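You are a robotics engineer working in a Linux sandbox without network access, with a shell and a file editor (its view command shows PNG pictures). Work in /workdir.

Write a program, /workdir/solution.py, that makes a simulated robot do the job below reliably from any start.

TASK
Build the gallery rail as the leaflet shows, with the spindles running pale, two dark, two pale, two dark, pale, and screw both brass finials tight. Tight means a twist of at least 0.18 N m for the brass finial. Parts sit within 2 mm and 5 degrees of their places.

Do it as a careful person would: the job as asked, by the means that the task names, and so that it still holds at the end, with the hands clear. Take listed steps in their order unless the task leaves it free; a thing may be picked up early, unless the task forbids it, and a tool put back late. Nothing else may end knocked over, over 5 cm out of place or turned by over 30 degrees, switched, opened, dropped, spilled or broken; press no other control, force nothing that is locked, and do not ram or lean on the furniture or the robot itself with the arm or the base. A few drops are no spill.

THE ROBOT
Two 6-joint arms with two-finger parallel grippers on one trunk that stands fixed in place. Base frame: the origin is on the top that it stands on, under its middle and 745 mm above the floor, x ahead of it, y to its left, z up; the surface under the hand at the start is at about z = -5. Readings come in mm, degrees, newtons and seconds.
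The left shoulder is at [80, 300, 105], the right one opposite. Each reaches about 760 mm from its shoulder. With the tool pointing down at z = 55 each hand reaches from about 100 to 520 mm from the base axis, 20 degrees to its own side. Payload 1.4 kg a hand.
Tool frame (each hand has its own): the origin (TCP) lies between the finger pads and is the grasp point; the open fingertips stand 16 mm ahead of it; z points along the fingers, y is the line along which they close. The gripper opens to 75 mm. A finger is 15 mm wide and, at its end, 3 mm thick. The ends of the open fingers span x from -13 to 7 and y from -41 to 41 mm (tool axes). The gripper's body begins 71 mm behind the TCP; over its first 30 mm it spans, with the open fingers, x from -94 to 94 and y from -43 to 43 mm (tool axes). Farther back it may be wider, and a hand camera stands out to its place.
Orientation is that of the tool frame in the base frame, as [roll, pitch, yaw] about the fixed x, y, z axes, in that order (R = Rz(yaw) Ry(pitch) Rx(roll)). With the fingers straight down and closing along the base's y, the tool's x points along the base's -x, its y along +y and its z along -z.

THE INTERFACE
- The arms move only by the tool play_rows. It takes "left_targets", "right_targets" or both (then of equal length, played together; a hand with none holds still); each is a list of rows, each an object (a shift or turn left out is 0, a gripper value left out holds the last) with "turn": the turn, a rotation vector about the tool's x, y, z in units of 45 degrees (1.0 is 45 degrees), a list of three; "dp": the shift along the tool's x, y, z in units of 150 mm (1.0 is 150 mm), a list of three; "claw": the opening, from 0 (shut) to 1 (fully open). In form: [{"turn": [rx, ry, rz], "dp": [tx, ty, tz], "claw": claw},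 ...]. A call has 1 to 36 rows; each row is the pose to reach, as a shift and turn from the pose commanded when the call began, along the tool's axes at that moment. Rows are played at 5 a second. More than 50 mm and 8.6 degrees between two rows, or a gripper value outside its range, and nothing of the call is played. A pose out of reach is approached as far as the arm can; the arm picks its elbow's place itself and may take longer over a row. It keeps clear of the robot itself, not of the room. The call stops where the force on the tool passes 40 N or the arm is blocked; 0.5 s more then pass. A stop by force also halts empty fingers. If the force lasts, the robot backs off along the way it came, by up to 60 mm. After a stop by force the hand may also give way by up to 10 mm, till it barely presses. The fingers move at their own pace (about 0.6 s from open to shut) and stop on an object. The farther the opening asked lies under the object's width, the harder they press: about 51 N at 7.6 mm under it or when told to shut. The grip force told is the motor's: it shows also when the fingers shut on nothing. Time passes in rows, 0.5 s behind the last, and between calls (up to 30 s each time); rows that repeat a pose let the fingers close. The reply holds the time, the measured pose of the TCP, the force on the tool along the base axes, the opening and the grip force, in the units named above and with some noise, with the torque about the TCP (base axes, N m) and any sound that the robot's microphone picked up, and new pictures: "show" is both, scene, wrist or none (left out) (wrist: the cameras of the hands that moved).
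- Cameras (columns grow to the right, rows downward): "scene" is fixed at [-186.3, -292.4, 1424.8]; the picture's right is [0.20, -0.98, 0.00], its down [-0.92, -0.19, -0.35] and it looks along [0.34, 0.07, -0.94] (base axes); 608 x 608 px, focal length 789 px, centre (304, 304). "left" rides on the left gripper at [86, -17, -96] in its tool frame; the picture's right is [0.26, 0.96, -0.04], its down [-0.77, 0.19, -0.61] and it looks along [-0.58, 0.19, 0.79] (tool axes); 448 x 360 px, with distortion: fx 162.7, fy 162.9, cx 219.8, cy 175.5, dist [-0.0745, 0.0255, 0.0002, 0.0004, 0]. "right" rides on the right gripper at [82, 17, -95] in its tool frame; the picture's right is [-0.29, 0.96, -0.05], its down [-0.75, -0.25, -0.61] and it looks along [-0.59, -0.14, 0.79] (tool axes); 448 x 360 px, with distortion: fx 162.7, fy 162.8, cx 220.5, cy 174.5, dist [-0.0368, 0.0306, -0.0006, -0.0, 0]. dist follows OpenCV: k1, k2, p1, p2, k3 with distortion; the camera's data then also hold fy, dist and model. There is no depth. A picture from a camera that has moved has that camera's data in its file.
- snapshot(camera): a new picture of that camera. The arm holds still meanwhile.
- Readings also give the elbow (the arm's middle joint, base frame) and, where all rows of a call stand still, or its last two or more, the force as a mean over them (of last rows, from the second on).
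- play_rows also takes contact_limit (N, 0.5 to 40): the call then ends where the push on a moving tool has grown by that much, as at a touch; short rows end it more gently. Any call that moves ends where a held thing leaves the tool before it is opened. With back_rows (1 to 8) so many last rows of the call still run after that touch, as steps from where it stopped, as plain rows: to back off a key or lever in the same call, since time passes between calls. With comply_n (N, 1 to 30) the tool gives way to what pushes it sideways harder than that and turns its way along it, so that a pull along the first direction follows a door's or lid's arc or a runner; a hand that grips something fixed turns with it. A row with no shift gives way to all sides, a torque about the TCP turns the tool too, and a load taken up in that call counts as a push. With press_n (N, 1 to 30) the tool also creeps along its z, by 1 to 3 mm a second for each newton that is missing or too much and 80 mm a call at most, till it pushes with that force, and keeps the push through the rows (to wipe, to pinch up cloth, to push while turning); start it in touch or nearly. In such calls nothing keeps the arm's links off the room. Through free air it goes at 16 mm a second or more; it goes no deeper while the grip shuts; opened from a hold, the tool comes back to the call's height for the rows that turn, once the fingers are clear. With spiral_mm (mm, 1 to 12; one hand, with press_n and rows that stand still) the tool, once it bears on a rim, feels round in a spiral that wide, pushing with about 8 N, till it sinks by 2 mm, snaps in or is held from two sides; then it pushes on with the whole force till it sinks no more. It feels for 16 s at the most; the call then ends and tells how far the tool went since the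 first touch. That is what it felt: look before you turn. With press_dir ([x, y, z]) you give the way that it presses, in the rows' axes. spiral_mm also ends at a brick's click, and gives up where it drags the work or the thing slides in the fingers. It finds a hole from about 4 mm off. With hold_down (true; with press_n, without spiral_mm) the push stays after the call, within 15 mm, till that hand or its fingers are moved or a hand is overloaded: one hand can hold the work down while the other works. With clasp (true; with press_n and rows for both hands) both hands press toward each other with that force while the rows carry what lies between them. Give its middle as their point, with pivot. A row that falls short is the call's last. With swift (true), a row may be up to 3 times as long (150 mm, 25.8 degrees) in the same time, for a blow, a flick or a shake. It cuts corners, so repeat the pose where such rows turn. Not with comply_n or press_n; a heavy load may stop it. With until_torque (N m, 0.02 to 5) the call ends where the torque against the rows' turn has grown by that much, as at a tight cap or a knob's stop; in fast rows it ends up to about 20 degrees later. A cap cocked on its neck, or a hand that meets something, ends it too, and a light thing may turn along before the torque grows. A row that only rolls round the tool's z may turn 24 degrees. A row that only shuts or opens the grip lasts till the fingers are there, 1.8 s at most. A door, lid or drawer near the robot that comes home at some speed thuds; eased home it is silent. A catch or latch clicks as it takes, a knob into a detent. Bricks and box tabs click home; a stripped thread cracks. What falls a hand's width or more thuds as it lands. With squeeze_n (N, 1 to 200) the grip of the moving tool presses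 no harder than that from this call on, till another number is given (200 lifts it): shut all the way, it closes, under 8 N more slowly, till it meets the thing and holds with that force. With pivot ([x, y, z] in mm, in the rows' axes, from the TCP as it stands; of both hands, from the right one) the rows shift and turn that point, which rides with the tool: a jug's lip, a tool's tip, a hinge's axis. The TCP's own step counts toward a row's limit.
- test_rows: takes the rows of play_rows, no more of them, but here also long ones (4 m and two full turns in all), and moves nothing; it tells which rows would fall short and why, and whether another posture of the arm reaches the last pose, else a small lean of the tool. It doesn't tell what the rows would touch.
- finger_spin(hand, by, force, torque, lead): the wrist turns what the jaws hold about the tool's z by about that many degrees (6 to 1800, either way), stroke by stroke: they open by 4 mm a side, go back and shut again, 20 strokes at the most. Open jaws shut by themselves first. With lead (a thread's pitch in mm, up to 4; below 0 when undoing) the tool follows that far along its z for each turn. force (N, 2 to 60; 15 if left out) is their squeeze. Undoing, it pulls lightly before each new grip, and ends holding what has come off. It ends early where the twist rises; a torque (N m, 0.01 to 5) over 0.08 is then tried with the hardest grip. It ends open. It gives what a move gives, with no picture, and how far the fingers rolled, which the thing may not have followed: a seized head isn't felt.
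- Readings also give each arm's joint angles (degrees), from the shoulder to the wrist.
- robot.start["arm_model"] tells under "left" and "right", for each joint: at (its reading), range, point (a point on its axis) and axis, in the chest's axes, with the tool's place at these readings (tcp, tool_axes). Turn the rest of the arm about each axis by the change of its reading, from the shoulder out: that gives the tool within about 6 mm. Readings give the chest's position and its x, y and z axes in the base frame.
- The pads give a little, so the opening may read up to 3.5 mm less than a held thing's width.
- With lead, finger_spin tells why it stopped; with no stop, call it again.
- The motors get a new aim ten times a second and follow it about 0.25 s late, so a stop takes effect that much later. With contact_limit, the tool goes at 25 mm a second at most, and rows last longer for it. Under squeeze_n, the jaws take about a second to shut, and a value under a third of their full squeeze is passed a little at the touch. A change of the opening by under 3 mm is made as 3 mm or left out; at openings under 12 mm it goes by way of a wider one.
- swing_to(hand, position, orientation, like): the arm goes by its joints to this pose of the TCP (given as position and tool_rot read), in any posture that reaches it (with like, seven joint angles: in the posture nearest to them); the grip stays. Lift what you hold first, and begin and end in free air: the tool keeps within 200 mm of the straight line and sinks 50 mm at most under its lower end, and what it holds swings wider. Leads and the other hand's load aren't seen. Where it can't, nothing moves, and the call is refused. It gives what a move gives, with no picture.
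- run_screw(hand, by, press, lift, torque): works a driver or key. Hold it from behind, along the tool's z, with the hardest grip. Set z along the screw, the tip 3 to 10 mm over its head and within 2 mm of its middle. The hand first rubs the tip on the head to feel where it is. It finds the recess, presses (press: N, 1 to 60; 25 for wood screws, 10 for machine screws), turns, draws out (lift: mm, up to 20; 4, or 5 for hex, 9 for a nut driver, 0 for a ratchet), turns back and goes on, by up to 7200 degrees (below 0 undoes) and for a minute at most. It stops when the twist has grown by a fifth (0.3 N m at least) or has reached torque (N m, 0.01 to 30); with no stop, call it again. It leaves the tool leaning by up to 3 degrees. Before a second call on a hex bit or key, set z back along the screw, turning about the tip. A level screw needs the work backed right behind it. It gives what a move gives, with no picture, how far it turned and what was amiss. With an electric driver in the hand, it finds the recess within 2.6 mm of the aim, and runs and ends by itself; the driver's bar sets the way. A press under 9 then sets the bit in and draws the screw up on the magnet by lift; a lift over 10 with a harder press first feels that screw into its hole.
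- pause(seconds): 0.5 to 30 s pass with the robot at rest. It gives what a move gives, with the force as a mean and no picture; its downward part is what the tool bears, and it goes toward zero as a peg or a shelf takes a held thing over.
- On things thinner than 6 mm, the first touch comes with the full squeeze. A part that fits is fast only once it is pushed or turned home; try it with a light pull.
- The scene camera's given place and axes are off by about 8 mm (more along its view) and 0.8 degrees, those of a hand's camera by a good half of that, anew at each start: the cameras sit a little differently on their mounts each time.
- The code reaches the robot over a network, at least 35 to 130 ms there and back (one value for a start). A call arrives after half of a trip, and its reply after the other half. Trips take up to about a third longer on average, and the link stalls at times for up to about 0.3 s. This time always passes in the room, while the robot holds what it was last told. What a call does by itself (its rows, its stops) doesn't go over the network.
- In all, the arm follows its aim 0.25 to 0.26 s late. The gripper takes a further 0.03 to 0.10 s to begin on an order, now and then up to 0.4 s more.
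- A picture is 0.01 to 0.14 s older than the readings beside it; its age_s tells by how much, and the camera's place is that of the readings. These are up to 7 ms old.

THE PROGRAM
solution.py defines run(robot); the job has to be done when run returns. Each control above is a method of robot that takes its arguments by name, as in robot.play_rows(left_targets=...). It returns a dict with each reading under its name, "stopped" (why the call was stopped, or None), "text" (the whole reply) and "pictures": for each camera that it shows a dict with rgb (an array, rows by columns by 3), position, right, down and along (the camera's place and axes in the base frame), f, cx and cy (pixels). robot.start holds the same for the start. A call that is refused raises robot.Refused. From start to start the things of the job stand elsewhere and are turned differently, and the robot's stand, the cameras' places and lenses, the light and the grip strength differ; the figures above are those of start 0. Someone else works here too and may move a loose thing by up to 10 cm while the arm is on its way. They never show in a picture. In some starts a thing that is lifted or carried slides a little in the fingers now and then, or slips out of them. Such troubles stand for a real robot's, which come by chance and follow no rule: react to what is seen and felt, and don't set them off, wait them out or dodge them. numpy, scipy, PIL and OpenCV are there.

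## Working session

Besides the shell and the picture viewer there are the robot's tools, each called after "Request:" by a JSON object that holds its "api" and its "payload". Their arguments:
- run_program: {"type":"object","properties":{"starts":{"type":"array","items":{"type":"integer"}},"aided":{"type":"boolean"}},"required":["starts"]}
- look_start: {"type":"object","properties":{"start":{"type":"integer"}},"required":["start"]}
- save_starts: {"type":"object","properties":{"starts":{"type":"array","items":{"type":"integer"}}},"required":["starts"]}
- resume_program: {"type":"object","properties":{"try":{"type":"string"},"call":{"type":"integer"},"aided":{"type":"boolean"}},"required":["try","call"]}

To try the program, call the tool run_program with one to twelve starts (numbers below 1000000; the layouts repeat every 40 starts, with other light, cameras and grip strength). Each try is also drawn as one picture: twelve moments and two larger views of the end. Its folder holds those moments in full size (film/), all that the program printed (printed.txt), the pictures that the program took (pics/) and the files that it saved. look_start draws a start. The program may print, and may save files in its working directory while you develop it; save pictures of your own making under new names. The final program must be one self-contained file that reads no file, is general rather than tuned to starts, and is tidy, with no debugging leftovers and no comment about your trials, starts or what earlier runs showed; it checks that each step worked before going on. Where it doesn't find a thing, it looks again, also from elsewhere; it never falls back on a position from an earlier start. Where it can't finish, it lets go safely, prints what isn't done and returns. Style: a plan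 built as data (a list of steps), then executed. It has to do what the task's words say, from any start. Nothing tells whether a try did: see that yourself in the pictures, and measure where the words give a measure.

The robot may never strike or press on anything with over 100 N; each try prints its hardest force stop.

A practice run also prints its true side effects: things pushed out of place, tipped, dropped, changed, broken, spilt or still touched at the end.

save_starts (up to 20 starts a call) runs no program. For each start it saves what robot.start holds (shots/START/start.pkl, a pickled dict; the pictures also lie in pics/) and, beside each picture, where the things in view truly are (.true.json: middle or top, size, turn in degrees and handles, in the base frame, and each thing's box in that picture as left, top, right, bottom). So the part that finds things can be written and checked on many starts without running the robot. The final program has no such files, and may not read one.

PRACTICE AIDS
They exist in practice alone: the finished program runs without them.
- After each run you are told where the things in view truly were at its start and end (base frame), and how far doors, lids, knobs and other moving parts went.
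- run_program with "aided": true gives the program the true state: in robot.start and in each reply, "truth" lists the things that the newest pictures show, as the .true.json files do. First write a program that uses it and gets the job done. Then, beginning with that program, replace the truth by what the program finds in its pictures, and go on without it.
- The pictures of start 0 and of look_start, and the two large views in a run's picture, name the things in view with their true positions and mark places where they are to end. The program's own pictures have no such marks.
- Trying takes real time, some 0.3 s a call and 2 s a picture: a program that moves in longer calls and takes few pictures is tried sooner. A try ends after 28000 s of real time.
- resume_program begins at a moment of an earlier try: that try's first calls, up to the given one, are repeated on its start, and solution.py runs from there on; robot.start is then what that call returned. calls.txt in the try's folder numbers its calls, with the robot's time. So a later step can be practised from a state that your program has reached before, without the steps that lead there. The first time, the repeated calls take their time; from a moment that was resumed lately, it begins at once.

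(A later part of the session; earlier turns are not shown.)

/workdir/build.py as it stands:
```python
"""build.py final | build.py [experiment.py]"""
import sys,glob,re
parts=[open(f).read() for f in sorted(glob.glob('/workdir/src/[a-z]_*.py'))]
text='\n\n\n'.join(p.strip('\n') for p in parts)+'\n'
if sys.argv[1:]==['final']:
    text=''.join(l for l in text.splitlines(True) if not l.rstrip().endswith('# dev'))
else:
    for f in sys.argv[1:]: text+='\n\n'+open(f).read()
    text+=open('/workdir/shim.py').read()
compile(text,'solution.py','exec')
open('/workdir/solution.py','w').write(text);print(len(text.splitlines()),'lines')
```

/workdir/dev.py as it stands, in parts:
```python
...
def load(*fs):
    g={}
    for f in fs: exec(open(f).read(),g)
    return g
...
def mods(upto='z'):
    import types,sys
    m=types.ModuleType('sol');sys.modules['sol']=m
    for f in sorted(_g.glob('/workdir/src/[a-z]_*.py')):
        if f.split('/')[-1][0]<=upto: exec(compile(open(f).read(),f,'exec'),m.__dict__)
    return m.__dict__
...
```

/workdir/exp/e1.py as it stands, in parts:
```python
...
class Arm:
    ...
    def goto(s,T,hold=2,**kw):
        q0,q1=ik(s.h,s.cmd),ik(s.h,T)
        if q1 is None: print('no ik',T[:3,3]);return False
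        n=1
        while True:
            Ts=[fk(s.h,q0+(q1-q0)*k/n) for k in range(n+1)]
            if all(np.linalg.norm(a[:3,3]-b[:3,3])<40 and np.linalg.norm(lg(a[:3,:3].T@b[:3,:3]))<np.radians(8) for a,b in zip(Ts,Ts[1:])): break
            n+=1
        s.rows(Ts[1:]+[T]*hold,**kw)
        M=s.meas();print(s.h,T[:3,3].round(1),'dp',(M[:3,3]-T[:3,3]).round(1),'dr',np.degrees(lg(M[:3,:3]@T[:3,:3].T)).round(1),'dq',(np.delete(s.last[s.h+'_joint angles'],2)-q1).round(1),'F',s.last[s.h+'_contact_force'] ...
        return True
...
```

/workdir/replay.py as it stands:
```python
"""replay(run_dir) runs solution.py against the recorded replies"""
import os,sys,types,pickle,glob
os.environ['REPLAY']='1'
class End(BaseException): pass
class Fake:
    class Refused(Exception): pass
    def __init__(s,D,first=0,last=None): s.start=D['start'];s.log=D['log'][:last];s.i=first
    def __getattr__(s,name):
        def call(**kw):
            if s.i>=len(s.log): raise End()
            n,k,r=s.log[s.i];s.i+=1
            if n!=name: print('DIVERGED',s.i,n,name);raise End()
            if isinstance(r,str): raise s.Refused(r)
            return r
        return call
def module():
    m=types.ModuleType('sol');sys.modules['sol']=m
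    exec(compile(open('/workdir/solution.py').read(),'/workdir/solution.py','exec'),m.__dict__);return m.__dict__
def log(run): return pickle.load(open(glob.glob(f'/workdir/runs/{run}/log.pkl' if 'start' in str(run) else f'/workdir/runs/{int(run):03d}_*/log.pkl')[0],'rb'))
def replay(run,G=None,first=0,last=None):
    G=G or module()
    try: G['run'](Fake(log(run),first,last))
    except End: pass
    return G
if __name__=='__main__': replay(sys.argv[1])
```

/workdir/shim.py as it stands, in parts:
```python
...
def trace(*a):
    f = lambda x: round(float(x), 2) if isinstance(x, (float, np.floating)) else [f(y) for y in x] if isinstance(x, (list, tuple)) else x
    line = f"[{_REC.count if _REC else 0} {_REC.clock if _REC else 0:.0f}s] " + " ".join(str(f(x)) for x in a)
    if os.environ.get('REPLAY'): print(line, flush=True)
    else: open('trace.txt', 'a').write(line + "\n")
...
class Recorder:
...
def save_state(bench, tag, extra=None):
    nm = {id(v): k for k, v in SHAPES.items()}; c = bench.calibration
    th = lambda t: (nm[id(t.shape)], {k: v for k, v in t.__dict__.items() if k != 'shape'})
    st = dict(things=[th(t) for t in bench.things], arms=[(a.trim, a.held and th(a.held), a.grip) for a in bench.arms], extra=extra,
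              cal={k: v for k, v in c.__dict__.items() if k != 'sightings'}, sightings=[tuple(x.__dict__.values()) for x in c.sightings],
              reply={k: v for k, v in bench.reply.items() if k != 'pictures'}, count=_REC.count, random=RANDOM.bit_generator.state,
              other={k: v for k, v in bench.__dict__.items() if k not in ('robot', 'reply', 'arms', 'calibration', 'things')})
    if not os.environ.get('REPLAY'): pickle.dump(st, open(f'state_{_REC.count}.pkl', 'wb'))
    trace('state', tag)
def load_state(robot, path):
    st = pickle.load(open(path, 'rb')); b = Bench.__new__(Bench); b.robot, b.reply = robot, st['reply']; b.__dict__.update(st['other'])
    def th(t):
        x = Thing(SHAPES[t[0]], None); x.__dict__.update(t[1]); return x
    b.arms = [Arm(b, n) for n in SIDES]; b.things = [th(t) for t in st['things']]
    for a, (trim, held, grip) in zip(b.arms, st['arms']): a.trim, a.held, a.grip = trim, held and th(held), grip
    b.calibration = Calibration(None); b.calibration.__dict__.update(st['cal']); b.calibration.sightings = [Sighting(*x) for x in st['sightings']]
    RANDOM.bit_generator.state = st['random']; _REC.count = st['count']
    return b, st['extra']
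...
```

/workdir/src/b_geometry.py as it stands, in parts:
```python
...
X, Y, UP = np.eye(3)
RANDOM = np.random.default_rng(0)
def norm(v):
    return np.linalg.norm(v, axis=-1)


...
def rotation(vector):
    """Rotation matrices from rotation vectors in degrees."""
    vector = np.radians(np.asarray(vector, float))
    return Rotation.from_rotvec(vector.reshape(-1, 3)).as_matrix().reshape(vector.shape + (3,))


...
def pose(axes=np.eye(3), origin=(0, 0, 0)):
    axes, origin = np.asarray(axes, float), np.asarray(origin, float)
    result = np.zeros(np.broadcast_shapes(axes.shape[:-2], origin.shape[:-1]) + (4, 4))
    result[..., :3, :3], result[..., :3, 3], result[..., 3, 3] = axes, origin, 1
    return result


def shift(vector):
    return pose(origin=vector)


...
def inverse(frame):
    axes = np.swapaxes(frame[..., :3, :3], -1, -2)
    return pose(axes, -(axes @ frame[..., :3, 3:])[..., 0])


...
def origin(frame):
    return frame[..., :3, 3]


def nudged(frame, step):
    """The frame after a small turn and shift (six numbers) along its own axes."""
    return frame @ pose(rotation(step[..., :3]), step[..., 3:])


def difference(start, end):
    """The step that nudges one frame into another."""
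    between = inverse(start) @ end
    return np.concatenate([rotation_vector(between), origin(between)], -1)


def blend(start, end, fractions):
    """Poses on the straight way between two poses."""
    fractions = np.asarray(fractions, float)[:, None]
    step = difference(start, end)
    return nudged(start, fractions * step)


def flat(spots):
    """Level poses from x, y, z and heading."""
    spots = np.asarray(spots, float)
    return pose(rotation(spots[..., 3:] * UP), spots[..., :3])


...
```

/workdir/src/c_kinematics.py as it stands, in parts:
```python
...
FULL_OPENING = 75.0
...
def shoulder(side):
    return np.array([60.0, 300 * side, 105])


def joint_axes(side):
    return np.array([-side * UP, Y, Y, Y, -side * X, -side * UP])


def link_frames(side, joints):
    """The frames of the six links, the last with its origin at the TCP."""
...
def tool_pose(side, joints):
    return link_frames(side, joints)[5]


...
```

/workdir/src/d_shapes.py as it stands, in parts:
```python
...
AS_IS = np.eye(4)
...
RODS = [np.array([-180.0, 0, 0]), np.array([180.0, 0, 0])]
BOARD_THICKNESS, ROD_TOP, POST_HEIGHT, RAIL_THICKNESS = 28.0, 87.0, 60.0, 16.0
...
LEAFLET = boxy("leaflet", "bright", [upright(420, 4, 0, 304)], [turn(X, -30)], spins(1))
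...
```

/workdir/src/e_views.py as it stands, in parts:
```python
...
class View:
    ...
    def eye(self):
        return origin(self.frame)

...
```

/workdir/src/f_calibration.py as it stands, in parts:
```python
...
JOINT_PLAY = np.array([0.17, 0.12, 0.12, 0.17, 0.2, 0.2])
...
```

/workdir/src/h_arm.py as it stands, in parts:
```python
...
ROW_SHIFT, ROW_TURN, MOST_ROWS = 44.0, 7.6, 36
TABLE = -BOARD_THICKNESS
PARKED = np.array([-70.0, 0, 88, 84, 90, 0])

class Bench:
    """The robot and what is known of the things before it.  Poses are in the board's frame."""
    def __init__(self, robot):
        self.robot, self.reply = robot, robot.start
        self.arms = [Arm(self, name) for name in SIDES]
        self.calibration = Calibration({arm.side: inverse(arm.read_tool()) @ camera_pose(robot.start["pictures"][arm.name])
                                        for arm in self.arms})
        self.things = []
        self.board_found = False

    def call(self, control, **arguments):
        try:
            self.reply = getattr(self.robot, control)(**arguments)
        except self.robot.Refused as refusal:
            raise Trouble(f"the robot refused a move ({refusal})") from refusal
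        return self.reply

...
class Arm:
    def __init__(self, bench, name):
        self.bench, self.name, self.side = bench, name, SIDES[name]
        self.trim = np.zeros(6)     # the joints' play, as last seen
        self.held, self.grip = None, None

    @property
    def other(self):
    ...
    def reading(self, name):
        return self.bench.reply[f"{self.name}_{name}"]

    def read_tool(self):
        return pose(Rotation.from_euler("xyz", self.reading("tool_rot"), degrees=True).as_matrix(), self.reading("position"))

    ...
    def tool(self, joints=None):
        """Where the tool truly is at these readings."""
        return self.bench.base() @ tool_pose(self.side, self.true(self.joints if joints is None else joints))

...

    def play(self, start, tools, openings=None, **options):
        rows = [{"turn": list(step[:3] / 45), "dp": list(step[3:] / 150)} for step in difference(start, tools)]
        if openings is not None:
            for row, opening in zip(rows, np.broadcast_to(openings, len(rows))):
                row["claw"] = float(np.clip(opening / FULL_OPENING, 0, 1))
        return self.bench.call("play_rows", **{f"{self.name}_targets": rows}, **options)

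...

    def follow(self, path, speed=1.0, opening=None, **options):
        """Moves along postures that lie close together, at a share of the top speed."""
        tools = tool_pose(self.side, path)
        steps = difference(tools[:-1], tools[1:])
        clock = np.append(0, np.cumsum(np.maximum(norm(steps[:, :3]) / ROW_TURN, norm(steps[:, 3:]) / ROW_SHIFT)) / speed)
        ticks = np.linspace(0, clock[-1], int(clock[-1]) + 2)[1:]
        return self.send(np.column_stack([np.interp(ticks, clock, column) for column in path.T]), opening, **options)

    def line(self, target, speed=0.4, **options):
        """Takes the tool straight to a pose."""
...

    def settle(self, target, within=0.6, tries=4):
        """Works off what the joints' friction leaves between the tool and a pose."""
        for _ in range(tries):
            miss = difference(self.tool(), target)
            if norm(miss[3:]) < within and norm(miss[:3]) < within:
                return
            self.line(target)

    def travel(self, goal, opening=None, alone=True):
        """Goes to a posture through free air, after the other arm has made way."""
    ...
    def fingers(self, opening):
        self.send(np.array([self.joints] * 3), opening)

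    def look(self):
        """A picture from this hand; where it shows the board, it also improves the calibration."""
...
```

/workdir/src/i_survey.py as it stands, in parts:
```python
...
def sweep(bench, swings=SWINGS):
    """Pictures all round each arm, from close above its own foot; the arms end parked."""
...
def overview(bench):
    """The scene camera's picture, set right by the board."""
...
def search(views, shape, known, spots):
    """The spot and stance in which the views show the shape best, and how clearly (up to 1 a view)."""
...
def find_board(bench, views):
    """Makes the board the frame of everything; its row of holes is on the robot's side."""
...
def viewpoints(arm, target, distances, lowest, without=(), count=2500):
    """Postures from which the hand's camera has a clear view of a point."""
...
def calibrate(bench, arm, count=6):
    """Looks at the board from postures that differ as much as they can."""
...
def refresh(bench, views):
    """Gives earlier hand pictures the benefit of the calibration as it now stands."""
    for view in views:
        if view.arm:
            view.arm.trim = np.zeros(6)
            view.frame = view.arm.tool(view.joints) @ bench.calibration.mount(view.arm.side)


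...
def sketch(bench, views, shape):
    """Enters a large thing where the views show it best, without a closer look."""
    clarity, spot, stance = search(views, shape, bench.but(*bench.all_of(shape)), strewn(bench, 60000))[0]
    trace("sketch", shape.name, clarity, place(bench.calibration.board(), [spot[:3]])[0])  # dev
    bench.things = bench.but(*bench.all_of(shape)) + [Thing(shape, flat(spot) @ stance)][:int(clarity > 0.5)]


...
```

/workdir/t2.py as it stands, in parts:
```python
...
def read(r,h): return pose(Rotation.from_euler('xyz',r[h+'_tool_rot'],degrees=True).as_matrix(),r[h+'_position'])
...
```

```bash
cd /workdir && cat runs/012_start9/trace.txt | sed 's/  */ /g; s/^\[[0-9]* [0-9]*s\] //' | cut -c1-170
```

```text
travel pos [ 1.28 0.2 -0.14] err [ 1.28 0.2 -0.14] rot [-0. -0.2 -0.1] F [0.9, 1.2, 3.3] dq [-0.07 0.07 0.02 -0.28 -0.05 -0.16]
travel pos [ 0.15 -0.41 -0.74] err [ 0.15 -0.41 -0.74] rot [ 0. 0. -0.1] F [0.3, 1.1, 1.0] dq [ 0.13 -0.09 0.24 -0.15 0.01 0.03]
travel pos [-0.4 -0.3 0.96] err [-0.4 -0.3 0.96] rot [0.01 0.11 0.55] F [-2.8, -2.3, -1.0] dq [ 0.09 -0.14 0. 0.13 0.46 0.47]
hold pos [-0.5 -0.2 1.16] err [-0.5 -0.2 1.16] rot [0.07 0.15 0.62] F [-1.8, 0.2, -0.9] dq [ 0.11 -0.15 -0.03 0.16 0.57 0.49]
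hold pos [-0.5 -0.2 1.16] err [-0.5 -0.2 1.16] rot [0.07 0.15 0.62] F [-1.1, -2.1, -0.3] dq [ 0.11 -0.15 -0.03 0.16 0.57 0.49]
hold pos [-0.5 -0.2 1.16] err [-0.5 -0.2 1.16] rot [0.07 0.15 0.62] F [-1.4, -0.6, -0.7] dq [ 0.11 -0.15 -0.03 0.16 0.57 0.49]
hold10 pos [-0.5 -0.2 1.16] err [-0.5 -0.2 1.16] rot [0.07 0.15 0.62] F [-2.0, -1.5, -0.9] dq [ 0.11 -0.15 -0.03 0.16 0.57 0.49]
z-1 pos [-1.4 1.7 1.46] err [-1.4 1.7 2.46] rot [ 0.18 -0.01 0.52] F [4.9, 4.0, 1.8] dq [-0.14 -0.1 -0.35 0.27 0.34 0.22]
z-2 pos [-0.2 0.4 0.06] err [-0.2 0.4 2.06] rot [0.13 0.07 0.32] F [-2.6, -2.7, -1.2] dq [ 0.04 0.14 -0.73 0.52 0.33 0.19]
z-3 pos [-0.1 0.1 -2.24] err [-0.1 0.1 0.76] rot [0.13 0.07 0.32] F [3.7, 1.5, 1.5] dq [ 0.07 -0.07 -0.05 0.05 0.35 0.22]
z-4 pos [-0.4 0.4 -2.64] err [-0.4 0.4 1.36] rot [0.07 0.15 0.42] F [0.7, 0.6, 0.1] dq [ 0.04 0.14 -0.61 0.49 0.4 0.27]
z-3 pos [-0.4 0.4 -2.64] err [-0.4 0.4 0.36] rot [0.07 0.15 0.42] F [-0.2, 0.5, 0.1] dq [ 0.04 0.04 -0.19 0.18 0.4 0.27]
z-2 pos [-0.5 0.5 -2.44] err [-0.5 0.5 -0.44] rot [0.07 0.15 0.42] F [0.6, 0.0, 0.2] dq [ 0.02 -0.05 0.16 -0.08 0.39 0.26]
z-1 pos [0. 0.5 0.36] err [0. 0.5 1.36] rot [0.25 0.03 0.38] F [-4.0, -3.6, -0.8] dq [ 0.07 -0.07 -0.15 0.04 0.44 0.23]
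z0 pos [0.2 0.3 2.56] err [0.2 0.3 2.56] rot [ 0.3 -0.05 0.38] F [4.6, 4.0, 2.5] dq [ 0.1 -0.11 -0.3 0.13 0.45 0.26]
z0 pos [0.1 0.9 1.86] err [0.1 0.9 1.86] rot [ 0.3 -0.05 0.48] F [-1.2, 0.3, 0.6] dq [ 0.05 -0.08 -0.2 -0.02 0.48 0.3 ]
z0 pos [0.1 0.9 1.86] err [0.1 0.9 1.86] rot [ 0.3 -0.05 0.48] F [0.2, 0.2, 0.6] dq [ 0.05 -0.08 -0.2 -0.02 0.48 0.3 ]
s1 pos [-0.4 1.3 1.66] err [0.21 0.5 1.66] rot [0.25 0.03 0.38] F [-2.3, -2.2, -1.2] dq [ 0.08 0.05 -0.43 0.2 0.45 0.24]
s2 pos [-0.7 1.5 1.96] err [ 0.51 -0.1 1.96] rot [0.25 0.03 0.38] F [-0.4, -1.2, 0.2] dq [ 0.16 0.01 -0.42 0.22 0.49 0.3 ]
s3 pos [-1.5 2. 1.76] err [ 0.32 -0.39 1.76] rot [0.25 0.03 0.38] F [-5.3, -4.8, -3.4] dq [ 0.17 -0.19 -0.02 0.01 0.5 0.31]
s2 pos [-1.4 1.7 2.16] err [-0.19 0.1 2.16] rot [0.25 0.03 0.28] F [-0.4, -0.9, -1.1] dq [ 0.08 -0.13 -0.23 0.19 0.38 0.16]
s1 pos [-0.9 1. 2.06] err [-0.29 0.2 2.06] rot [0.25 0.03 0.28] F [-0.7, -1.1, 0.0] dq [ 0.06 -0.15 -0.17 0.15 0.37 0.14]
s0 pos [-0.1 0.3 2.36] err [-0.1 0.3 2.36] rot [0.25 0.03 0.18] F [1.1, 0.0, 0.1] dq [ 0.05 0.02 -0.55 0.38 0.31 0.06]
s0 pos [-0.3 0.5 2.06] err [-0.3 0.5 2.06] rot [0.25 0.03 0.18] F [0.1, 0.4, 0.5] dq [ 0.02 -0.02 -0.4 0.28 0.29 0.03]
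runup pos [-0.8 0.2 -3.64] err [-0.8 0.2 -3.64] rot [-0.21 0.57 0.22] F [2.0, 2.0, 1.3] dq [ 0.02 0.45 -0.24 0.35 0.31 0.06]
runup pos [ 0.2 0.3 -3.24] err [ 0.2 0.3 -3.24] rot [-0.09 0.4 0.12] F [3.8, 3.8, 1.8] dq [ 0.06 0.51 -0.37 0.22 0.25 0.03]
runup pos [ 0.2 -0.5 -4.44] err [ 0.2 -0.5 -4.44] rot [-0.21 0.57 0.12] F [2.7, 2.4, 1.2] dq [ 0.14 0.53 -0.21 0.23 0.32 0.07]
slow runup pos [-0.6 0.2 -4.14] err [-0.6 0.2 -4.14] rot [-0.21 0.57 0.22] F [2.0, 0.8, 0.4] dq [ 0.03 0.46 -0.15 0.25 0.31 0.07]
slow runup pos [-0.6 -0. -3.04] err [-0.6 -0. -3.04] rot [-0.15 0.48 0.12] F [1.0, 1.6, 1.1] dq [ 0.03 0.36 -0.17 0.29 0.25 -0. ]
dither pos [-0.2 -0.4 -2.54] err [-0.2 -0.4 -2.54] rot [-0.1 0.28 -0.15] F [1.6, 0.3, 0.4] dq [ 0.03 0.13 0.22 -0.04 0.01 -0.15]
dither pos [ 0.3 -0.5 -0.04] err [ 0.3 -0.5 -0.04] rot [0.07 0.15 0.22] F [-0.9, -1.3, -0.7] dq [ 0.14 0.03 -0.09 0.09 0.34 0.19]
dither pos [ 0. -0.4 -1.44] err [ 0. -0.4 -1.44] rot [-0.12 0.02 -0.07] F [0.7, 0.5, -0.2] dq [ 0. -0.08 0.45 -0.27 -0.11 -0.01]
travel pos [ 1.17 0.57 -1.59] err [ 1.17 0.57 -1.59] rot [-0.08 0.06 -0.38] F [1.9, 0.8, 0.7] dq [ 0.04 0.44 -0.17 -0.16 -0.1 -0.32]
hold pos [ 1.37 0.27 -1.79] err [ 1.37 0.27 -1.79] rot [-0.08 0.06 -0.48] F [-0.1, 0.4, 0.8] dq [ 0.11 0.44 -0.13 -0.21 -0.11 -0.36]
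hold pos [ 1.37 0.27 -1.79] err [ 1.37 0.27 -1.79] rot [-0.08 0.06 -0.48] F [0.0, 0.0, 0.6] dq [ 0.11 0.44 -0.13 -0.21 -0.11 -0.36]
hold pos [ 1.37 0.27 -1.79] err [ 1.37 0.27 -1.79] rot [-0.08 0.06 -0.48] F [0.8, 1.2, 0.5] dq [ 0.11 0.44 -0.13 -0.21 -0.11 -0.36]
hold10 pos [ 1.37 0.27 -1.79] err [ 1.37 0.27 -1.79] rot [-0.08 0.06 -0.48] F [0.6, 1.3, -0.1] dq [ 0.11 0.44 -0.13 -0.21 -0.11 -0.36]
z-1 pos [ 0.77 0.37 -2.49] err [ 0.77 0.37 -1.49] rot [-0.12 0.2 -0.36] F [-0.2, 1.2, 0.3] dq [ 0.06 0.45 -0.23 0. -0.03 -0.3 ]
z-2 pos [ 0.77 0.37 -2.49] err [ 0.77 0.37 -0.49] rot [-0.12 0.2 -0.36] F [0.6, 0.6, 0.4] dq [ 0.06 0.42 -0.42 0.23 -0.03 -0.3 ]
z-3 pos [ 0.67 0.07 -3.69] err [ 0.67 0.07 -0.69] rot [-0.17 0.11 -0.38] F [0.8, 0.8, -0.6] dq [ 0.04 0.34 -0.27 0.12 -0.13 -0.32]
z-4 pos [ 0.67 0.07 -3.59] err [0.67 0.07 0.41] rot [-0.17 0.11 -0.38] F [0.8, 0.4, 0.1] dq [ 0.04 0.31 -0.47 0.37 -0.13 -0.32]
z-3 pos [ 0.67 0.07 -3.59] err [ 0.67 0.07 -0.59] rot [-0.17 0.11 -0.38] F [0.7, 0.2, -0.3] dq [ 0.04 0.34 -0.29 0.14 -0.13 -0.32]
z-2 pos [ 0.17 0.67 -3.39] err [ 0.17 0.67 -1.39] rot [-0.17 0.11 -0.18] F [-0.5, -2.1, -0.3] dq [-0.09 0.35 -0.12 -0.04 -0.12 -0.25]
z-1 pos [ 0.47 -0.03 -3.29] err [ 0.47 -0.03 -2.29] rot [-0.21 0.25 -0.26] F [-0.1, 0.4, -0.5] dq [ 0.06 0.46 -0.05 -0.08 -0.05 -0.2 ]
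z0 pos [-0.03 -0.83 -3.29] err [-0.03 -0.83 -3.29] rot [-0.29 0.3 -0.36] F [-0.1, 0.0, -1.2] dq [ 0.09 0.39 0.26 -0.23 -0.09 -0.25]
z0 pos [-0.03 -0.83 -3.29] err [-0.03 -0.83 -3.29] rot [-0.29 0.3 -0.36] F [0.4, 0.6, -1.3] dq [ 0.09 0.39 0.26 -0.23 -0.09 -0.25]
z0 pos [-0.03 -0.83 -3.29] err [-0.03 -0.83 -3.29] rot [-0.29 0.3 -0.36] F [-0.4, -0.2, -0.7] dq [ 0.09 0.39 0.26 -0.23 -0.09 -0.25]
s1 pos [-0.23 -0.33 -3.09] err [ 0.38 -1.12 -3.09] rot [-0.3 0.3 -0.26] F [0.3, 0.0, -0.6] dq [ 0.17 0.4 0.2 -0.18 -0.05 -0.08]
s2 pos [-0.43 0.27 -2.89] err [ 0.79 -1.32 -2.89] rot [-0.3 0.3 -0.16] F [-0.8, -0.1, -1.5] dq [ 0.24 0.43 0.12 -0.13 -0.02 0.09]
s3 pos [-0.83 0.77 -2.89] err [ 0.99 -1.61 -2.89] rot [-0.3 0.3 -0.16] F [0.5, 0.3, -0.2] dq [ 0.3 0.42 0.13 -0.13 -0. 0.14]
s2 pos [-0.03 0.47 -2.49] err [ 1.19 -1.12 -2.49] rot [-0.3 0.3 -0.26] F [-1.1, -0.7, -0.9] dq [ 0.26 0.51 -0.08 -0.02 -0.03 0.01]
s1 pos [-0.23 0.17 -2.49] err [ 0.38 -0.62 -2.49] rot [-0.3 0.3 -0.26] F [0.4, 0.5, -1.6] dq [ 0.11 0.45 0. -0.03 -0.07 -0.14]
s0 pos [-0.03 -0.03 -2.49] err [-0.03 -0.03 -2.49] rot [-0.3 0.3 -0.26] F [-0.2, 0.5, -0.2] dq [-0.01 0.46 -0.02 -0.03 -0.09 -0.26]
s0 pos [-0.03 -0.03 -2.49] err [-0.03 -0.03 -2.49] rot [-0.29 0.3 -0.36] F [0.7, -0.6, 0.3] dq [-0.01 0.47 -0.02 -0.03 -0.12 -0.36]
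runup pos [-0.03 0.57 0.91] err [-0.03 0.57 0.91] rot [-0.08 0.06 -0.28] F [0.9, 1.4, 1.2] dq [-0.09 0.15 -0.4 0.35 -0.1 -0.35]
runup pos [ 0.67 -0.63 1.11] err [ 0.67 -0.63 1.11] rot [-0.08 0.06 -0.38] F [-2.2, -0.4, -0.8] dq [ 0.15 0.1 -0.39 0.38 -0.07 -0.22]
runup pos [ 0.47 -0.23 0.31] err [ 0.47 -0.23 0.31] rot [-0.09 -0.16 -0.22] F [1.3, 3.1, 0.1] dq [-0. -0. -0.05 -0. -0.22 -0.18]
slow runup pos [0.37 0.07 1.41] err [0.37 0.07 1.41] rot [-0.04 -0.07 -0.2 ] F [0.2, 0.2, 0.9] dq [-0.01 0.02 -0.34 0.29 -0.12 -0.18]
slow runup pos [0.57 0.27 1.31] err [0.57 0.27 1.31] rot [ 0.04 -0.12 -0.2 ] F [-0.5, 0.0, 0.2] dq [ 0.01 -0.01 -0.28 0.17 -0.09 -0.18]
dither pos [ 0.47 0.37 -0.59] err [ 0.47 0.37 -0.59] rot [ 0.18 -0.08 0.02] F [1.3, 0.6, 0.4] dq [ 0.04 -0.02 0.16 -0.32 0.09 0.04]
dither pos [-0.53 -0.83 -0.09] err [-0.53 -0.83 -0.09] rot [-0.08 0.06 -0.08] F [-0.9, -0.2, -0.3] dq [ 0.04 -0.1 0.14 0.06 -0.03 -0.03]
dither pos [ 0.47 0.77 -1.09] err [ 0.47 0.77 -1.09] rot [ 0.04 -0.12 0.1 ] F [0.8, 0.4, -0.6] dq [-0.07 0.1 0.13 -0.36 -0.04 0.04]
real 49 cpu 1
```

```bash
cd /workdir && cat exp/e1.py | head -50; cat > cal4.py <<'E'
from dev import *
import replay,os,io,contextlib,sys
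out={}
for run in sys.argv[1:]:
    G=replay.module();B=[];init=G['Bench'].__init__
    def ini(s,r): init(s,r);B.append(s)
    G['Bench'].__init__=ini
    add=G['Calibration'].add;calls=[]
    def ad(s,x): calls.append(G['_REC'].count);return add(s,x)
    G['Calibration'].add=ad
    with contextlib.redirect_stdout(io.StringIO()): replay.replay(run,G)
    c=B[0].calibration;D=replay.log(run);S=[]
    for x,n in zip(c.sightings,calls):
        h='left' if x.side>0 else 'right'
        qs=[np.delete(r[h+'_joint angles'],2) for _,k,r in [(0,0,D['start'])]+D['log'] if not isinstance(r,str) and h+'_joint angles' in r]
        i=int(np.argmin([abs(q-x.joints).max()+1e-4*j for j,q in enumerate(qs)]));mv=np.zeros(6)
        for q in qs[:i][::-1]: mv=np.where(abs(mv)<1,x.joints-q,mv)
        S.append(dict(side=x.side,joints=x.joints,board=x.board,info=x.information,move=mv,call=n))
    pickle.dump(dict(S=S,mounts=c.mounts,values=c.values),open(f'v/sight_{run}.pkl','wb'));print(run,len(S))
E
python build.py exp/x1.py; python cal4.py 011_start9 010_start31
```

```text
import pickle
class Arm:
    def __init__(s,robot,hand,log):
        s.r=robot;s.h=hand;s.log=log;st=robot.start
        s.cmd=pose(DOWN,np.array(st[hand+'_position'])+[3,0,10])
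        s.last=st
    def meas(s): return pose(rpy(s.last[s.h+'_tool_rot']),s.last[s.h+'_position'])
    def rows(s,Ts,claw=None,**kw):
        for i in range(0,len(Ts),36):
            rows=[]
            for T in Ts[i:i+36]:
                D=np.linalg.inv(s.cmd)@T
                r={'turn':list(np.degrees(lg(D[:3,:3]))/45),'dp':list(D[:3,3]/150)}
                if claw is not None: r['claw']=claw
                rows.append(r)
            s.last=s.r.play_rows(**{s.h+'_targets':rows},**kw);s.cmd=Ts[i:i+36][-1]
            s.log.append(dict(hand=s.h,cmd=s.cmd,rep=s.last))
            if s.last['stopped']: print('STOP',s.last['stopped'])
    def goto(s,T,hold=2,**kw):
        q0,q1=ik(s.h,s.cmd),ik(s.h,T)
        if q1 is None: print('no ik',T[:3,3]);return False
        n=1
        while True:
            Ts=[fk(s.h,q0+(q1-q0)*k/n) for k in range(n+1)]
            if all(np.linalg.norm(a[:3,3]-b[:3,3])<40 and np.linalg.norm(lg(a[:3,:3].T@b[:3,:3]))<np.radians(8) for a,b in zip(Ts,Ts[1:])): break
            n+=1
        s.rows(Ts[1:]+[T]*hold,**kw)
        M=s.meas();print(s.h,T[:3,3].round(1),'dp',(M[:3,3]-T[:3,3]).round(1),'dr',np.degrees(lg(M[:3,:3]@T[:3,:3].T)).round(1),'dq',(np.delete(s.last[s.h+'_joint angles'],2)-q1).round(1),'F',s.last[s.h+'_contact_force'])
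        return True
def run(robot):
    log=[];rng=np.random.default_rng(1)
    A={h:Arm(robot,h,log) for h in SIDE}
    for h in SIDE:
        a=A[h];sg=SIDE[h]
        a.goto(pose(DOWN,[300,300*sg,160]),show='wrist')
        if h=='left': print(a.last['text'])
        n=0
        while n<22:
            p=np.array([rng.uniform(220,370),(rng.uniform(-60,200) if h=='left' else rng.uniform(-260,60)),rng.uniform(150,190)])
            R=rv(np.radians([rng.uniform(-25,25),rng.uniform(-25,15),0]))@Rz(np.radians(rng.uniform(-90,90)))@DOWN
            T=pose(R,p);q=ik(h,T)
            if q is None or np.any(q<LO+4) or np.any(q>HI-4): continue
            a.goto(T,show='wrist');n+=1
        a.goto(pose(DOWN,[300,300*sg,160]),show='both')
        for d in ([1,0,0],[1,0,0],[1,0,0],[-1,0,0],[-1,0,0],[-1,0,0],[0,1,0],[0,1,0],[0,1,0],[0,-1,0],[0,-1,0],[0,-1,0],[0,0,1],[0,0,1],[0,0,1],[0,0,-1],[0,0,-1],[0,0,-1]):
            T=a.cmd.copy();T[:3,3]+=np.array(d)*2;a.goto(T)
    pickle.dump(dict(log=log,start=robot.start),open('log.pkl','wb'))
1546 lines
011_start9 22
010_start31 21
```

```bash
cd /workdir && python - <<'E'
def sub(f,a,b,n=1):
    s=open(f).read(); assert s.count(a)>=1,(f,a); open(f,'w').write(s.replace(a,b,n))
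f='src/h_arm.py'
s=open(f).read()
a=s.index('    def play(');b=s.index('    def follow(')
s=s[:a]+'''    def play(self, tools, opening=None, **options):
        rows = [{"turn": list(step[:3] / 45), "dp": list(step[3:] / 150)} for step in difference(self.command, tools)]
        if opening is not None:
            rows = [dict(row, claw=float(np.clip(opening / FULL_OPENING, 0, 1))) for row in rows]
        reply = self.bench.call("play_rows", **{f"{self.name}_targets": rows}, **options)
        self.command = self.read_tool() if reply["stopped"] else tools[-1]
        return reply

    def send(self, postures, opening=None, **options):
        """Plays one row for each posture, working off part of the lag; tells why the robot stopped, if it did."""
        lag = origin(self.read_tool()) - origin(self.command)
        self.command = shift(lag * LAG_SHARE) @ self.command
        self.command = self.command @ pose(rotation(difference(self.command, self.read_tool())[:3] * LAG_SHARE[2]))
        for first in range(0, len(postures), MOST_ROWS):
            tools = tool_pose(self.side, postures[first:first + MOST_ROWS])
            reply = self.play(tools, opening, **options)
            if reply["stopped"]:
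                trace(self.name, "stopped:", reply["stopped"], self.reading("contact_force"))  # dev
                return reply["stopped"]
            for why in (value for key, value in reply.items() if "out of reach" in key):
                trace(self.name, "short:", why, self.joints)  # dev
                self.command = tools[int(re.search(r"\\d+", why).group()) - 1]
                self.play(blend(self.command, self.read_tool(), np.linspace(0.25, 1, 4)))
                return "out of reach"
        return None

'''+s[b:]
s=s.replace('''        self.held, self.grip = None, None
''','''        self.held, self.grip = None, None
        self.command = self.read_tool()
''')
s=s.replace('''TABLE = -BOARD_THICKNESS
''','''LAG_SHARE = np.array([0.6, 0.6, 0.3])
TABLE = -BOARD_THICKNESS
''',1)
s=s.replace('''    def settle(self, target, within=0.6, tries=4):
        """Works off what the joints' friction leaves between the tool and a pose."""
        for _ in range(tries):
            miss = difference(self.tool(), target)
            if norm(miss[3:]) < within and norm(miss[:3]) < within:
                return
            self.line(target)
''','''    def settle(self, target, within=0.6, tries=4):
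        """Works off what the joints' friction leaves between the tool and a pose, sideways above all."""
        for _ in range(tries):
            if norm((origin(self.tool()) - origin(target)) * (1, 1, 0.25)) < within:
                return
            self.line(target)
''')
s=s.replace('''        self.send(np.array([self.joints] * 3), opening)''','''        self.play(np.array([self.command] * 3), opening)''')
open(f,'w').write(s)
sub('shim.py',"(a.trim, a.held and th(a.held), a.grip) for a in bench.arms]","(a.trim, a.held and th(a.held), a.grip, a.command) for a in bench.arms]")
sub('shim.py',"for a, (trim, held, grip) in zip(b.arms, st['arms']): a.trim, a.held, a.grip = trim, held and th(held), grip","for a, (trim, held, grip, cmd) in zip(b.arms, st['arms']): a.trim, a.held, a.grip, a.command = trim, held and th(held), grip, cmd")
E
cat > exp/x3.py <<'E'
def run(robot):
    bench = Bench(robot)
    views = sweep(bench) + [overview(bench)]
    find_board(bench, views)
    views = [view for view in views if view.arm] + [overview(bench)]
    refresh(bench, views)
    sketch(bench, views, LEAFLET)
    for arm in bench.arms:
        calibrate(bench, arm, 10)
        for _ in range(45):
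            targets = [point + 20 * Y for point in (RODS[0] * 0.7, 0 * X, RODS[1] * 0.7)]
            postures = np.vstack([viewpoints(arm, target + UP, (170, 300), 105, count=1000)[0] for target in targets])
            arm.travel(postures[RANDOM.integers(len(postures))])
            arm.look()
    save_state(bench, 'cal')
E
python build.py exp/x3.py
```

```text
1532 lines
```

Request:
{"api": "run_program", "payload": {"starts": [9,26], "aided": true}}

```text
start 9: the program ran to its end; ended at 404 s after 237 calls; force stops 0; side effects: none; picture: runs/013_start9/film.png
truly, at the start (base frame, mm): ash spindle middle [418.0, 261.0, 45.0], turned -145.0 degrees; walnut spindle middle [331.0, 249.0, 45.0], turned -55.0 degrees; walnut spindle middle [288.0, 244.0, 45.0], turned -119.0 degrees; ash spindle middle [368.0, 305.0, 45.0], turned 48.0 degrees; ash spindle middle [281.0, 293.0, 45.0], turned 54.0 degrees; walnut spindle middle [412.0, 310.0, 45.0], turned -163.0 degrees; walnut spindle middle [325.0, 299.0, 45.0], turned -108.0 degrees; ash spindle middle [375.0, 255.0, 45.0], turned -154.0 degrees; gallery post middle [278.0, -424.0, 33.0], turned -60.0 degrees; gallery post middle [432.0, -207.0, 33.0], turned -142.0 degrees; top rail middle [214.0, -57.0, 3.0], turned 88.0 degrees; brass finial middle [295.0, -523.0, 8.0], turned -8.0 degrees; brass finial middle [282.0, -363.0, 8.0], turned -25.0 degrees; spindle block middle [350.0, 277.0, 7.0], turned -83.0 degrees; post block middle [488.0, -451.0, 7.0], turned -35.0 degrees; gallery rail leaflet middle [605.0, 42.0, 127.0], turned -86.0 degrees
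truly, at the end (base frame, mm): ash spindle middle [418.0, 261.0, 45.0], turned -145.0 degrees; walnut spindle middle [331.0, 249.0, 45.0], turned -55.0 degrees; walnut spindle middle [288.0, 244.0, 45.0], turned -119.0 degrees; ash spindle middle [368.0, 305.0, 45.0], turned 48.0 degrees; ash spindle middle [281.0, 293.0, 45.0], turned 54.0 degrees; walnut spindle middle [412.0, 310.0, 45.0], turned -163.0 degrees; walnut spindle middle [325.0, 299.0, 45.0], turned -108.0 degrees; ash spindle middle [375.0, 255.0, 45.0], turned -154.0 degrees; gallery post middle [278.0, -424.0, 33.0], turned -60.0 degrees; gallery post middle [432.0, -207.0, 33.0], turned -142.0 degrees; top rail middle [214.0, -57.0, 3.0], turned 88.0 degrees; brass finial middle [295.0, -523.0, 8.0], turned -8.0 degrees; brass finial middle [282.0, -363.0, 8.0], turned -25.0 degrees; post block middle [488.0, -451.0, 7.0], turned -35.0 degrees; gallery rail leaflet middle [605.0, 42.0, 127.0], turned -86.0 degrees; spindle block middle [350.0, 277.0, 7.0], turned -83.0 degrees

start 26: the program ran to its end; ended at 431 s after 237 calls; force stops 0; side effects: none; picture: runs/013_start26/film.png
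truly, at the start (base frame, mm): ash spindle middle [372.0, 379.0, 44.0], turned 23.0 degrees; walnut spindle middle [384.0, 314.0, 44.0], turned 55.0 degrees; walnut spindle middle [411.0, 349.0, 44.0], turned 17.0 degrees; ash spindle middle [358.0, 279.0, 44.0], turned -171.0 degrees; ash spindle middle [331.0, 244.0, 44.0], turned 122.0 degrees; walnut spindle middle [345.0, 344.0, 44.0], turned 3.0 degrees; walnut spindle middle [291.0, 275.0, 44.0], turned 92.0 degrees; ash spindle middle [318.0, 310.0, 44.0], turned -14.0 degrees; gallery post middle [177.0, -74.0, 32.0], turned 153.0 degrees; gallery post middle [393.0, -281.0, 32.0], turned -123.0 degrees; top rail middle [470.0, -77.0, 2.0], turned -80.0 degrees; brass finial middle [344.0, -320.0, 7.0], turned 156.0 degrees; brass finial middle [636.0, -315.0, 7.0], turned -54.0 degrees; spindle block middle [351.0, 312.0, 6.0], turned -38.0 degrees; post block middle [455.0, -429.0, 6.0], turned 67.0 degrees; gallery rail leaflet middle [621.0, -37.0, 126.0], turned -84.0 degrees
truly, at the end (base frame, mm): ash spindle middle [372.0, 379.0, 44.0], turned 23.0 degrees; walnut spindle middle [384.0, 314.0, 44.0], turned 55.0 degrees; walnut spindle middle [411.0, 349.0, 44.0], turned 17.0 degrees; ash spindle middle [358.0, 279.0, 44.0], turned -171.0 degrees; ash spindle middle [331.0, 244.0, 44.0], turned 122.0 degrees; walnut spindle middle [345.0, 344.0, 44.0], turned 3.0 degrees; walnut spindle middle [291.0, 275.0, 44.0], turned 92.0 degrees; ash spindle middle [318.0, 310.0, 44.0], turned -14.0 degrees; gallery post middle [177.0, -74.0, 32.0], turned 153.0 degrees; gallery post middle [393.0, -281.0, 32.0], turned -123.0 degrees; top rail middle [470.0, -77.0, 2.0], turned -80.0 degrees; brass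 finial middle [344.0, -320.0, 7.0], turned 156.0 degrees; brass finial middle [636.0, -315.0, 7.0], turned -54.0 degrees; spindle block middle [351.0, 312.0, 6.0], turned -38.0 degrees; gallery rail leaflet middle [621.0, -37.0, 126.0], turned -84.0 degrees; post block middle [455.0, -429.0, 6.0], turned 67.0 degrees
```

```bash
cd /workdir && grep -c board runs/013_start*/trace.txt; grep -hv ' board ' runs/013_start*/trace.txt | cut -c1-200; python cal4.py 013_start9 013_start26
```

```text
runs/013_start26/trace.txt:115
runs/013_start9/trace.txt:115
[16 17s] sketch leaflet 2.7 [528.12 -43.14  -5.24]
[237 431s] state cal
[237 431s] real 246 cpu 13
[16 18s] sketch leaflet 3.17 [513.18  32.32  -4.55]
[237 404s] state cal
[237 404s] real 237 cpu 13
013_start9 111
013_start26 113
```

```bash
cd /workdir && cat > cal5.py <<'E'
from dev import *
import sys
globals().update({k:v for k,v in mods('f').items() if k!='__name__'})
def gt(side,q):
    fr=link_frames(side,q);masses=((1,1.5,(0,0,132)),(2,1.0,(-50,0,120)),(3,.6,(-20,0,40)),(5,.9,(-44,0,-110)))
    t=np.zeros(q.shape)
    for link,m,c in masses:
        for j in range(1,link+1):
            o=origin(fr[j]) if j<5 else origin(fr[4]);ax=fr[j][...,:3,:3]@joint_axes(side)[j]
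            t[...,j]+=9.81e-3*m*(np.cross(origin(fr[link]@shift(c))-o,-UP)*ax).sum(-1)
    return t
GR={'off':(6,[1.2,1,1,2,2,3]),'mount':(6,[.5]*3+[4]*3),'sag':(6,[0,.4,.4,.6,.8,1]),'gsign':(6,[0,.3,.3,.3,.3,.3]),'msign':(6,[.3]*6),'base':(6,[.5]*3+[3]*3),'scale':(6,[.01]*6),'cos':(6,[.5]*6),'focal':(1,[.01]),'len':(3,[2,2,2])}
def predict(side,q,mv,mount,b,P):
    t=gt(side,q);j=q+P['off']+P['sag']*t+P['gsign']*np.tanh(t/.08)+P['msign']*np.sign(mv)+P['scale']*(q-[0,20,90,50,90,0])+P['cos']*np.cos(np.radians(q-[0,20,90,50,90,0]))
    fr=link_frames(side,j);T=fr[5].copy()
    T[...,:3,3]+=P['len'][0]*fr[1][...,:3,2]+P['len'][1]*fr[2][...,:3,2]+P['len'][2]*fr[3][...,:3,2]
    S=shift(shoulder(side));T=S@nudged(AS_IS,P['base'])@inverse(S)@T
    C=inverse(T@nudged(mount,P['mount']))@flat(b);C[...,2,3]*=1+P['focal'][0];return C
def run(name,groups,play=None,verbose=False):
    D=pickle.load(open(f'v/sight_{name}.pkl','rb'));S=D['S']
    n=sum(GR[g][0] for g in groups);sig=np.r_[[50,50,10,5],np.tile(np.concatenate([GR[g][1] for g in groups]),2)]+1e-6
    x=np.r_[D['values'][:4],np.zeros(2*n)];x0=x.copy()
    def unpack(v):
        P={g:np.zeros(GR[g][0]) for g in GR};i=0
        for g in groups: P[g]=v[i:i+GR[g][0]];i+=GR[g][0]
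        return P
    A={s:[np.array([e[k] for e in S if e['side']==s]) for k in ('joints','move','board','info')] for s in (1,-1)}
    def f(x,dq=0): return np.concatenate([predict(s,A[s][0]+dq,A[s][1],D['mounts'][s],x[:4],unpack(x[4+k*n:4+(k+1)*n])) for k,s in enumerate((1,-1))])
    B=np.concatenate([A[s][2] for s in (1,-1)]);I=np.concatenate([A[s][3] for s in (1,-1)])/2
    play=JOINT_PLAY.copy()
    for it in range(8):
        F=f(x);r=difference(F,B)
        if it<3: J=np.stack([difference(F,f(x+e*1e-3))/1e-3 for e in np.eye(len(x))],-1);Jq=np.stack([difference(F,f(x,e*1e-3))/1e-3 for e in np.eye(6)],-1)
        W=I@np.linalg.inv(np.eye(6)+(Jq*play**2)@Jq.transpose(0,2,1)@I);c=np.einsum('ni,nij,nj->n',r,W,r)
        Wr=W/(1+c/(20+3*np.median(c)))[:,None,None]
        H=np.einsum('nia,nij,njb->ab',J,Wr,J)+np.diag(sig**-2.);x=x+np.linalg.solve(H,np.einsum('nia,nij,nj->a',J,Wr,r)+(x0-x)/sig**2)
        tr=play**2*np.einsum('nia,nij,nj->na',Jq,W,r);pv=play**2-play**4*np.einsum('nia,nij,nja->na',Jq,W,Jq)
        if it>1:
            for _ in range(1): play=np.sqrt((tr**2).mean(0)/np.maximum(1-pv.mean(0)/play**2,.05))
    tcp=np.concatenate([origin(tool_pose(s,A[s][0]+tr[k*len(A[1][0]):][:len(A[s][0])]))-origin(tool_pose(s,A[s][0])) for k,s in enumerate((1,-1))])
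    print(name,'+'.join(groups[2:]).ljust(34),'chi',np.median(c).round(1),'play',play.round(2),'tcp',tcp.std(0).round(1),x[:4].round(1))
    if verbose:
        sd=np.sqrt(np.diag(np.linalg.inv(H)))
        for g in groups: print('  ',g,unpack(x[4:4+n])[g],unpack(x[4+n:])[g],'sd',unpack(sd[4:4+n])[g])
    return A,tr,r,c
if __name__=='__main__':
  for name in ('013_start9','013_start26'):
    for g in ([],['sag'],['sag','gsign'],['sag','msign'],['sag','base'],['sag','scale'],['sag','focal'],['sag','len'],['sag','cos']): run(name,['off','mount']+g)
    run(name,['off','mount','sag','gsign','msign','focal'],verbose=True)
E
python cal5.py
```

```text
013_start9                                    chi 4.3 play [0.15 0.18 0.11 0.08 0.26 0.2 ] tcp [0.9 0.8 1.1] [330.4 -87.5  22.5 -90.9]
013_start9 sag                                chi 4.5 play [0.15 0.17 0.08 0.04 0.25 0.19] tcp [0.8 0.9 1. ] [330.8 -88.2  20.8 -91.1]
013_start9 sag+gsign                          chi 4.3 play [0.15 0.17 0.08 0.04 0.24 0.19] tcp [0.8 0.9 1. ] [330.8 -88.1  20.7 -91. ]
013_start9 sag+msign                          chi 4.6 play [0.11 0.17 0.08 0.04 0.24 0.16] tcp [0.7 0.7 1. ] [330.7 -88.3  20.8 -91.1]
013_start9 sag+base                           chi 3.6 play [0.12 0.04 0.02 0.05 0.03 0.08] tcp [0.5 0.6 0.2] [328.6 -86.6  24.8 -90.9]
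013_start9 sag+scale                          chi 4.3 play [0.14 0.16 0.07 0.04 0.22 0.19] tcp [0.7 0.8 0.9] [330.6 -88.6  21.4 -91.1]
013_start9 sag+focal                          chi 4.5 play [0.15 0.16 0.08 0.04 0.24 0.18] tcp [0.8 0.9 1. ] [330.9 -88.   20.8 -91. ]
013_start9 sag+len                            chi 4.4 play [0.16 0.14 0.08 0.03 0.22 0.18] tcp [0.8 0.9 0.9] [330.7 -89.9  21.2 -91.2]
013_start9 sag+cos                            chi 4.6 play [0.14 0.17 0.07 0.04 0.22 0.2 ] tcp [0.7 0.8 1. ] [330.8 -88.3  21.2 -91.1]
013_start9 sag+gsign+msign+focal              chi 4.5 play [0.11 0.16 0.08 0.04 0.23 0.15] tcp [0.6 0.7 0.9] [330.8 -88.1  20.8 -91. ]
   off [ 1.37  0.52 -1.77 -0.61  1.57 -5.23] [-0.3   0.05 -0.26  0.44  1.15 -1.24] sd [0.05 0.32 0.63 0.17 0.05 0.48]
   mount [ 0.07  0.42  0.37  4.3  -0.48  5.83] [ 0.14  0.46  0.41 -0.57  1.48  6.42] sd [0.05 0.32 0.35 1.04 0.28 0.52]
   sag [ 0.    0.01  0.19  0.45 -0.24  0.  ] [ 0.    0.04  0.08  0.43 -0.65  0.  ] sd [0.   0.01 0.1  0.11 0.46 1.  ]
   gsign [ 0.    0.05 -0.16  0.11  0.14  0.  ] [ 0.   -0.01 -0.02 -0.03  0.07  0.  ] sd [0.   0.29 0.29 0.08 0.1  0.3 ]
   msign [-0.1  -0.04  0.01  0.    0.01 -0.07] [-0.06 -0.02  0.01  0.01 -0.06 -0.13] sd [0.02 0.03 0.02 0.02 0.04 0.03]
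   focal [0.] [-0.] sd [0.]
013_start26                                    chi 3.8 play [0.13 0.13 0.11 0.04 0.1  0.14] tcp [0.6 0.7 1. ] [336.5 -50.   24.9 -78.6]
013_start26 sag                                chi 4.1 play [0.13 0.09 0.09 0.02 0.09 0.14] tcp [0.6 0.6 0.7] [335.8 -50.1  24.6 -78.6]
013_start26 sag+gsign                          chi 4.0 play [0.13 0.09 0.09 0.02 0.08 0.14] tcp [0.6 0.6 0.7] [335.8 -50.1  24.5 -78.6]
013_start26 sag+msign                          chi 4.1 play [0.09 0.09 0.09 0.03 0.08 0.12] tcp [0.4 0.4 0.8] [336.  -49.9  24.6 -78.6]
013_start26 sag+base                           chi 3.6 play [0.12 0.03 0.02 0.03 0.04 0.09] tcp [0.5 0.6 0.2] [335.4 -50.2  24.4 -78.7]
013_start26 sag+scale                          chi 4.3 play [0.12 0.09 0.09 0.02 0.08 0.11] tcp [0.6 0.6 0.7] [335.8 -50.   25.2 -78.6]
013_start26 sag+focal                          chi 4.1 play [0.13 0.09 0.09 0.03 0.09 0.14] tcp [0.6 0.6 0.7] [335.9 -50.   24.6 -78.6]
013_start26 sag+len                            chi 4.2 play [0.13 0.09 0.09 0.03 0.09 0.13] tcp [0.6 0.6 0.7] [335.9 -50.3  23.8 -78.6]
013_start26 sag+cos                            chi 4.1 play [0.12 0.09 0.09 0.02 0.08 0.14] tcp [0.6 0.6 0.7] [335.9 -50.1  24.6 -78.6]
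013_start26 sag+gsign+msign+focal              chi 3.9 play [0.08 0.09 0.09 0.03 0.07 0.12] tcp [0.4 0.4 0.7] [336.1 -49.8  24.5 -78.6]
   off [-1.39 -0.11 -0.69  2.92 -0.68 -1.04] [ 0.51 -0.45 -0.48 -0.17 -1.95 -3.38] sd [0.05 0.31 0.52 0.21 0.03 0.48]
   mount [-0.2  -0.33 -0.22 -0.66  0.75  0.27] [-0.43  0.07 -0.09  1.38 -2.25 -3.23] sd [0.04 0.32 0.35 1.03 0.27 0.4 ]
   sag [ 0.    0.05  0.06  0.27 -0.49  0.  ] [0.   0.05 0.07 0.13 0.08 0.  ] sd [0.   0.01 0.08 0.08 0.28 1.  ]
   gsign [ 0.   -0.01 -0.06 -0.02  0.18  0.  ] [ 0.   -0.07 -0.04  0.04  0.02  0.  ] sd [0.   0.29 0.29 0.18 0.06 0.3 ]
   msign [-0.11  0.   -0.01 -0.   -0.02 -0.06] [-0.1  -0.01  0.01 -0.   -0.   -0.08] sd [0.02 0.02 0.02 0.01 0.03 0.02]
   focal [0.] [-0.] sd [0.]
```

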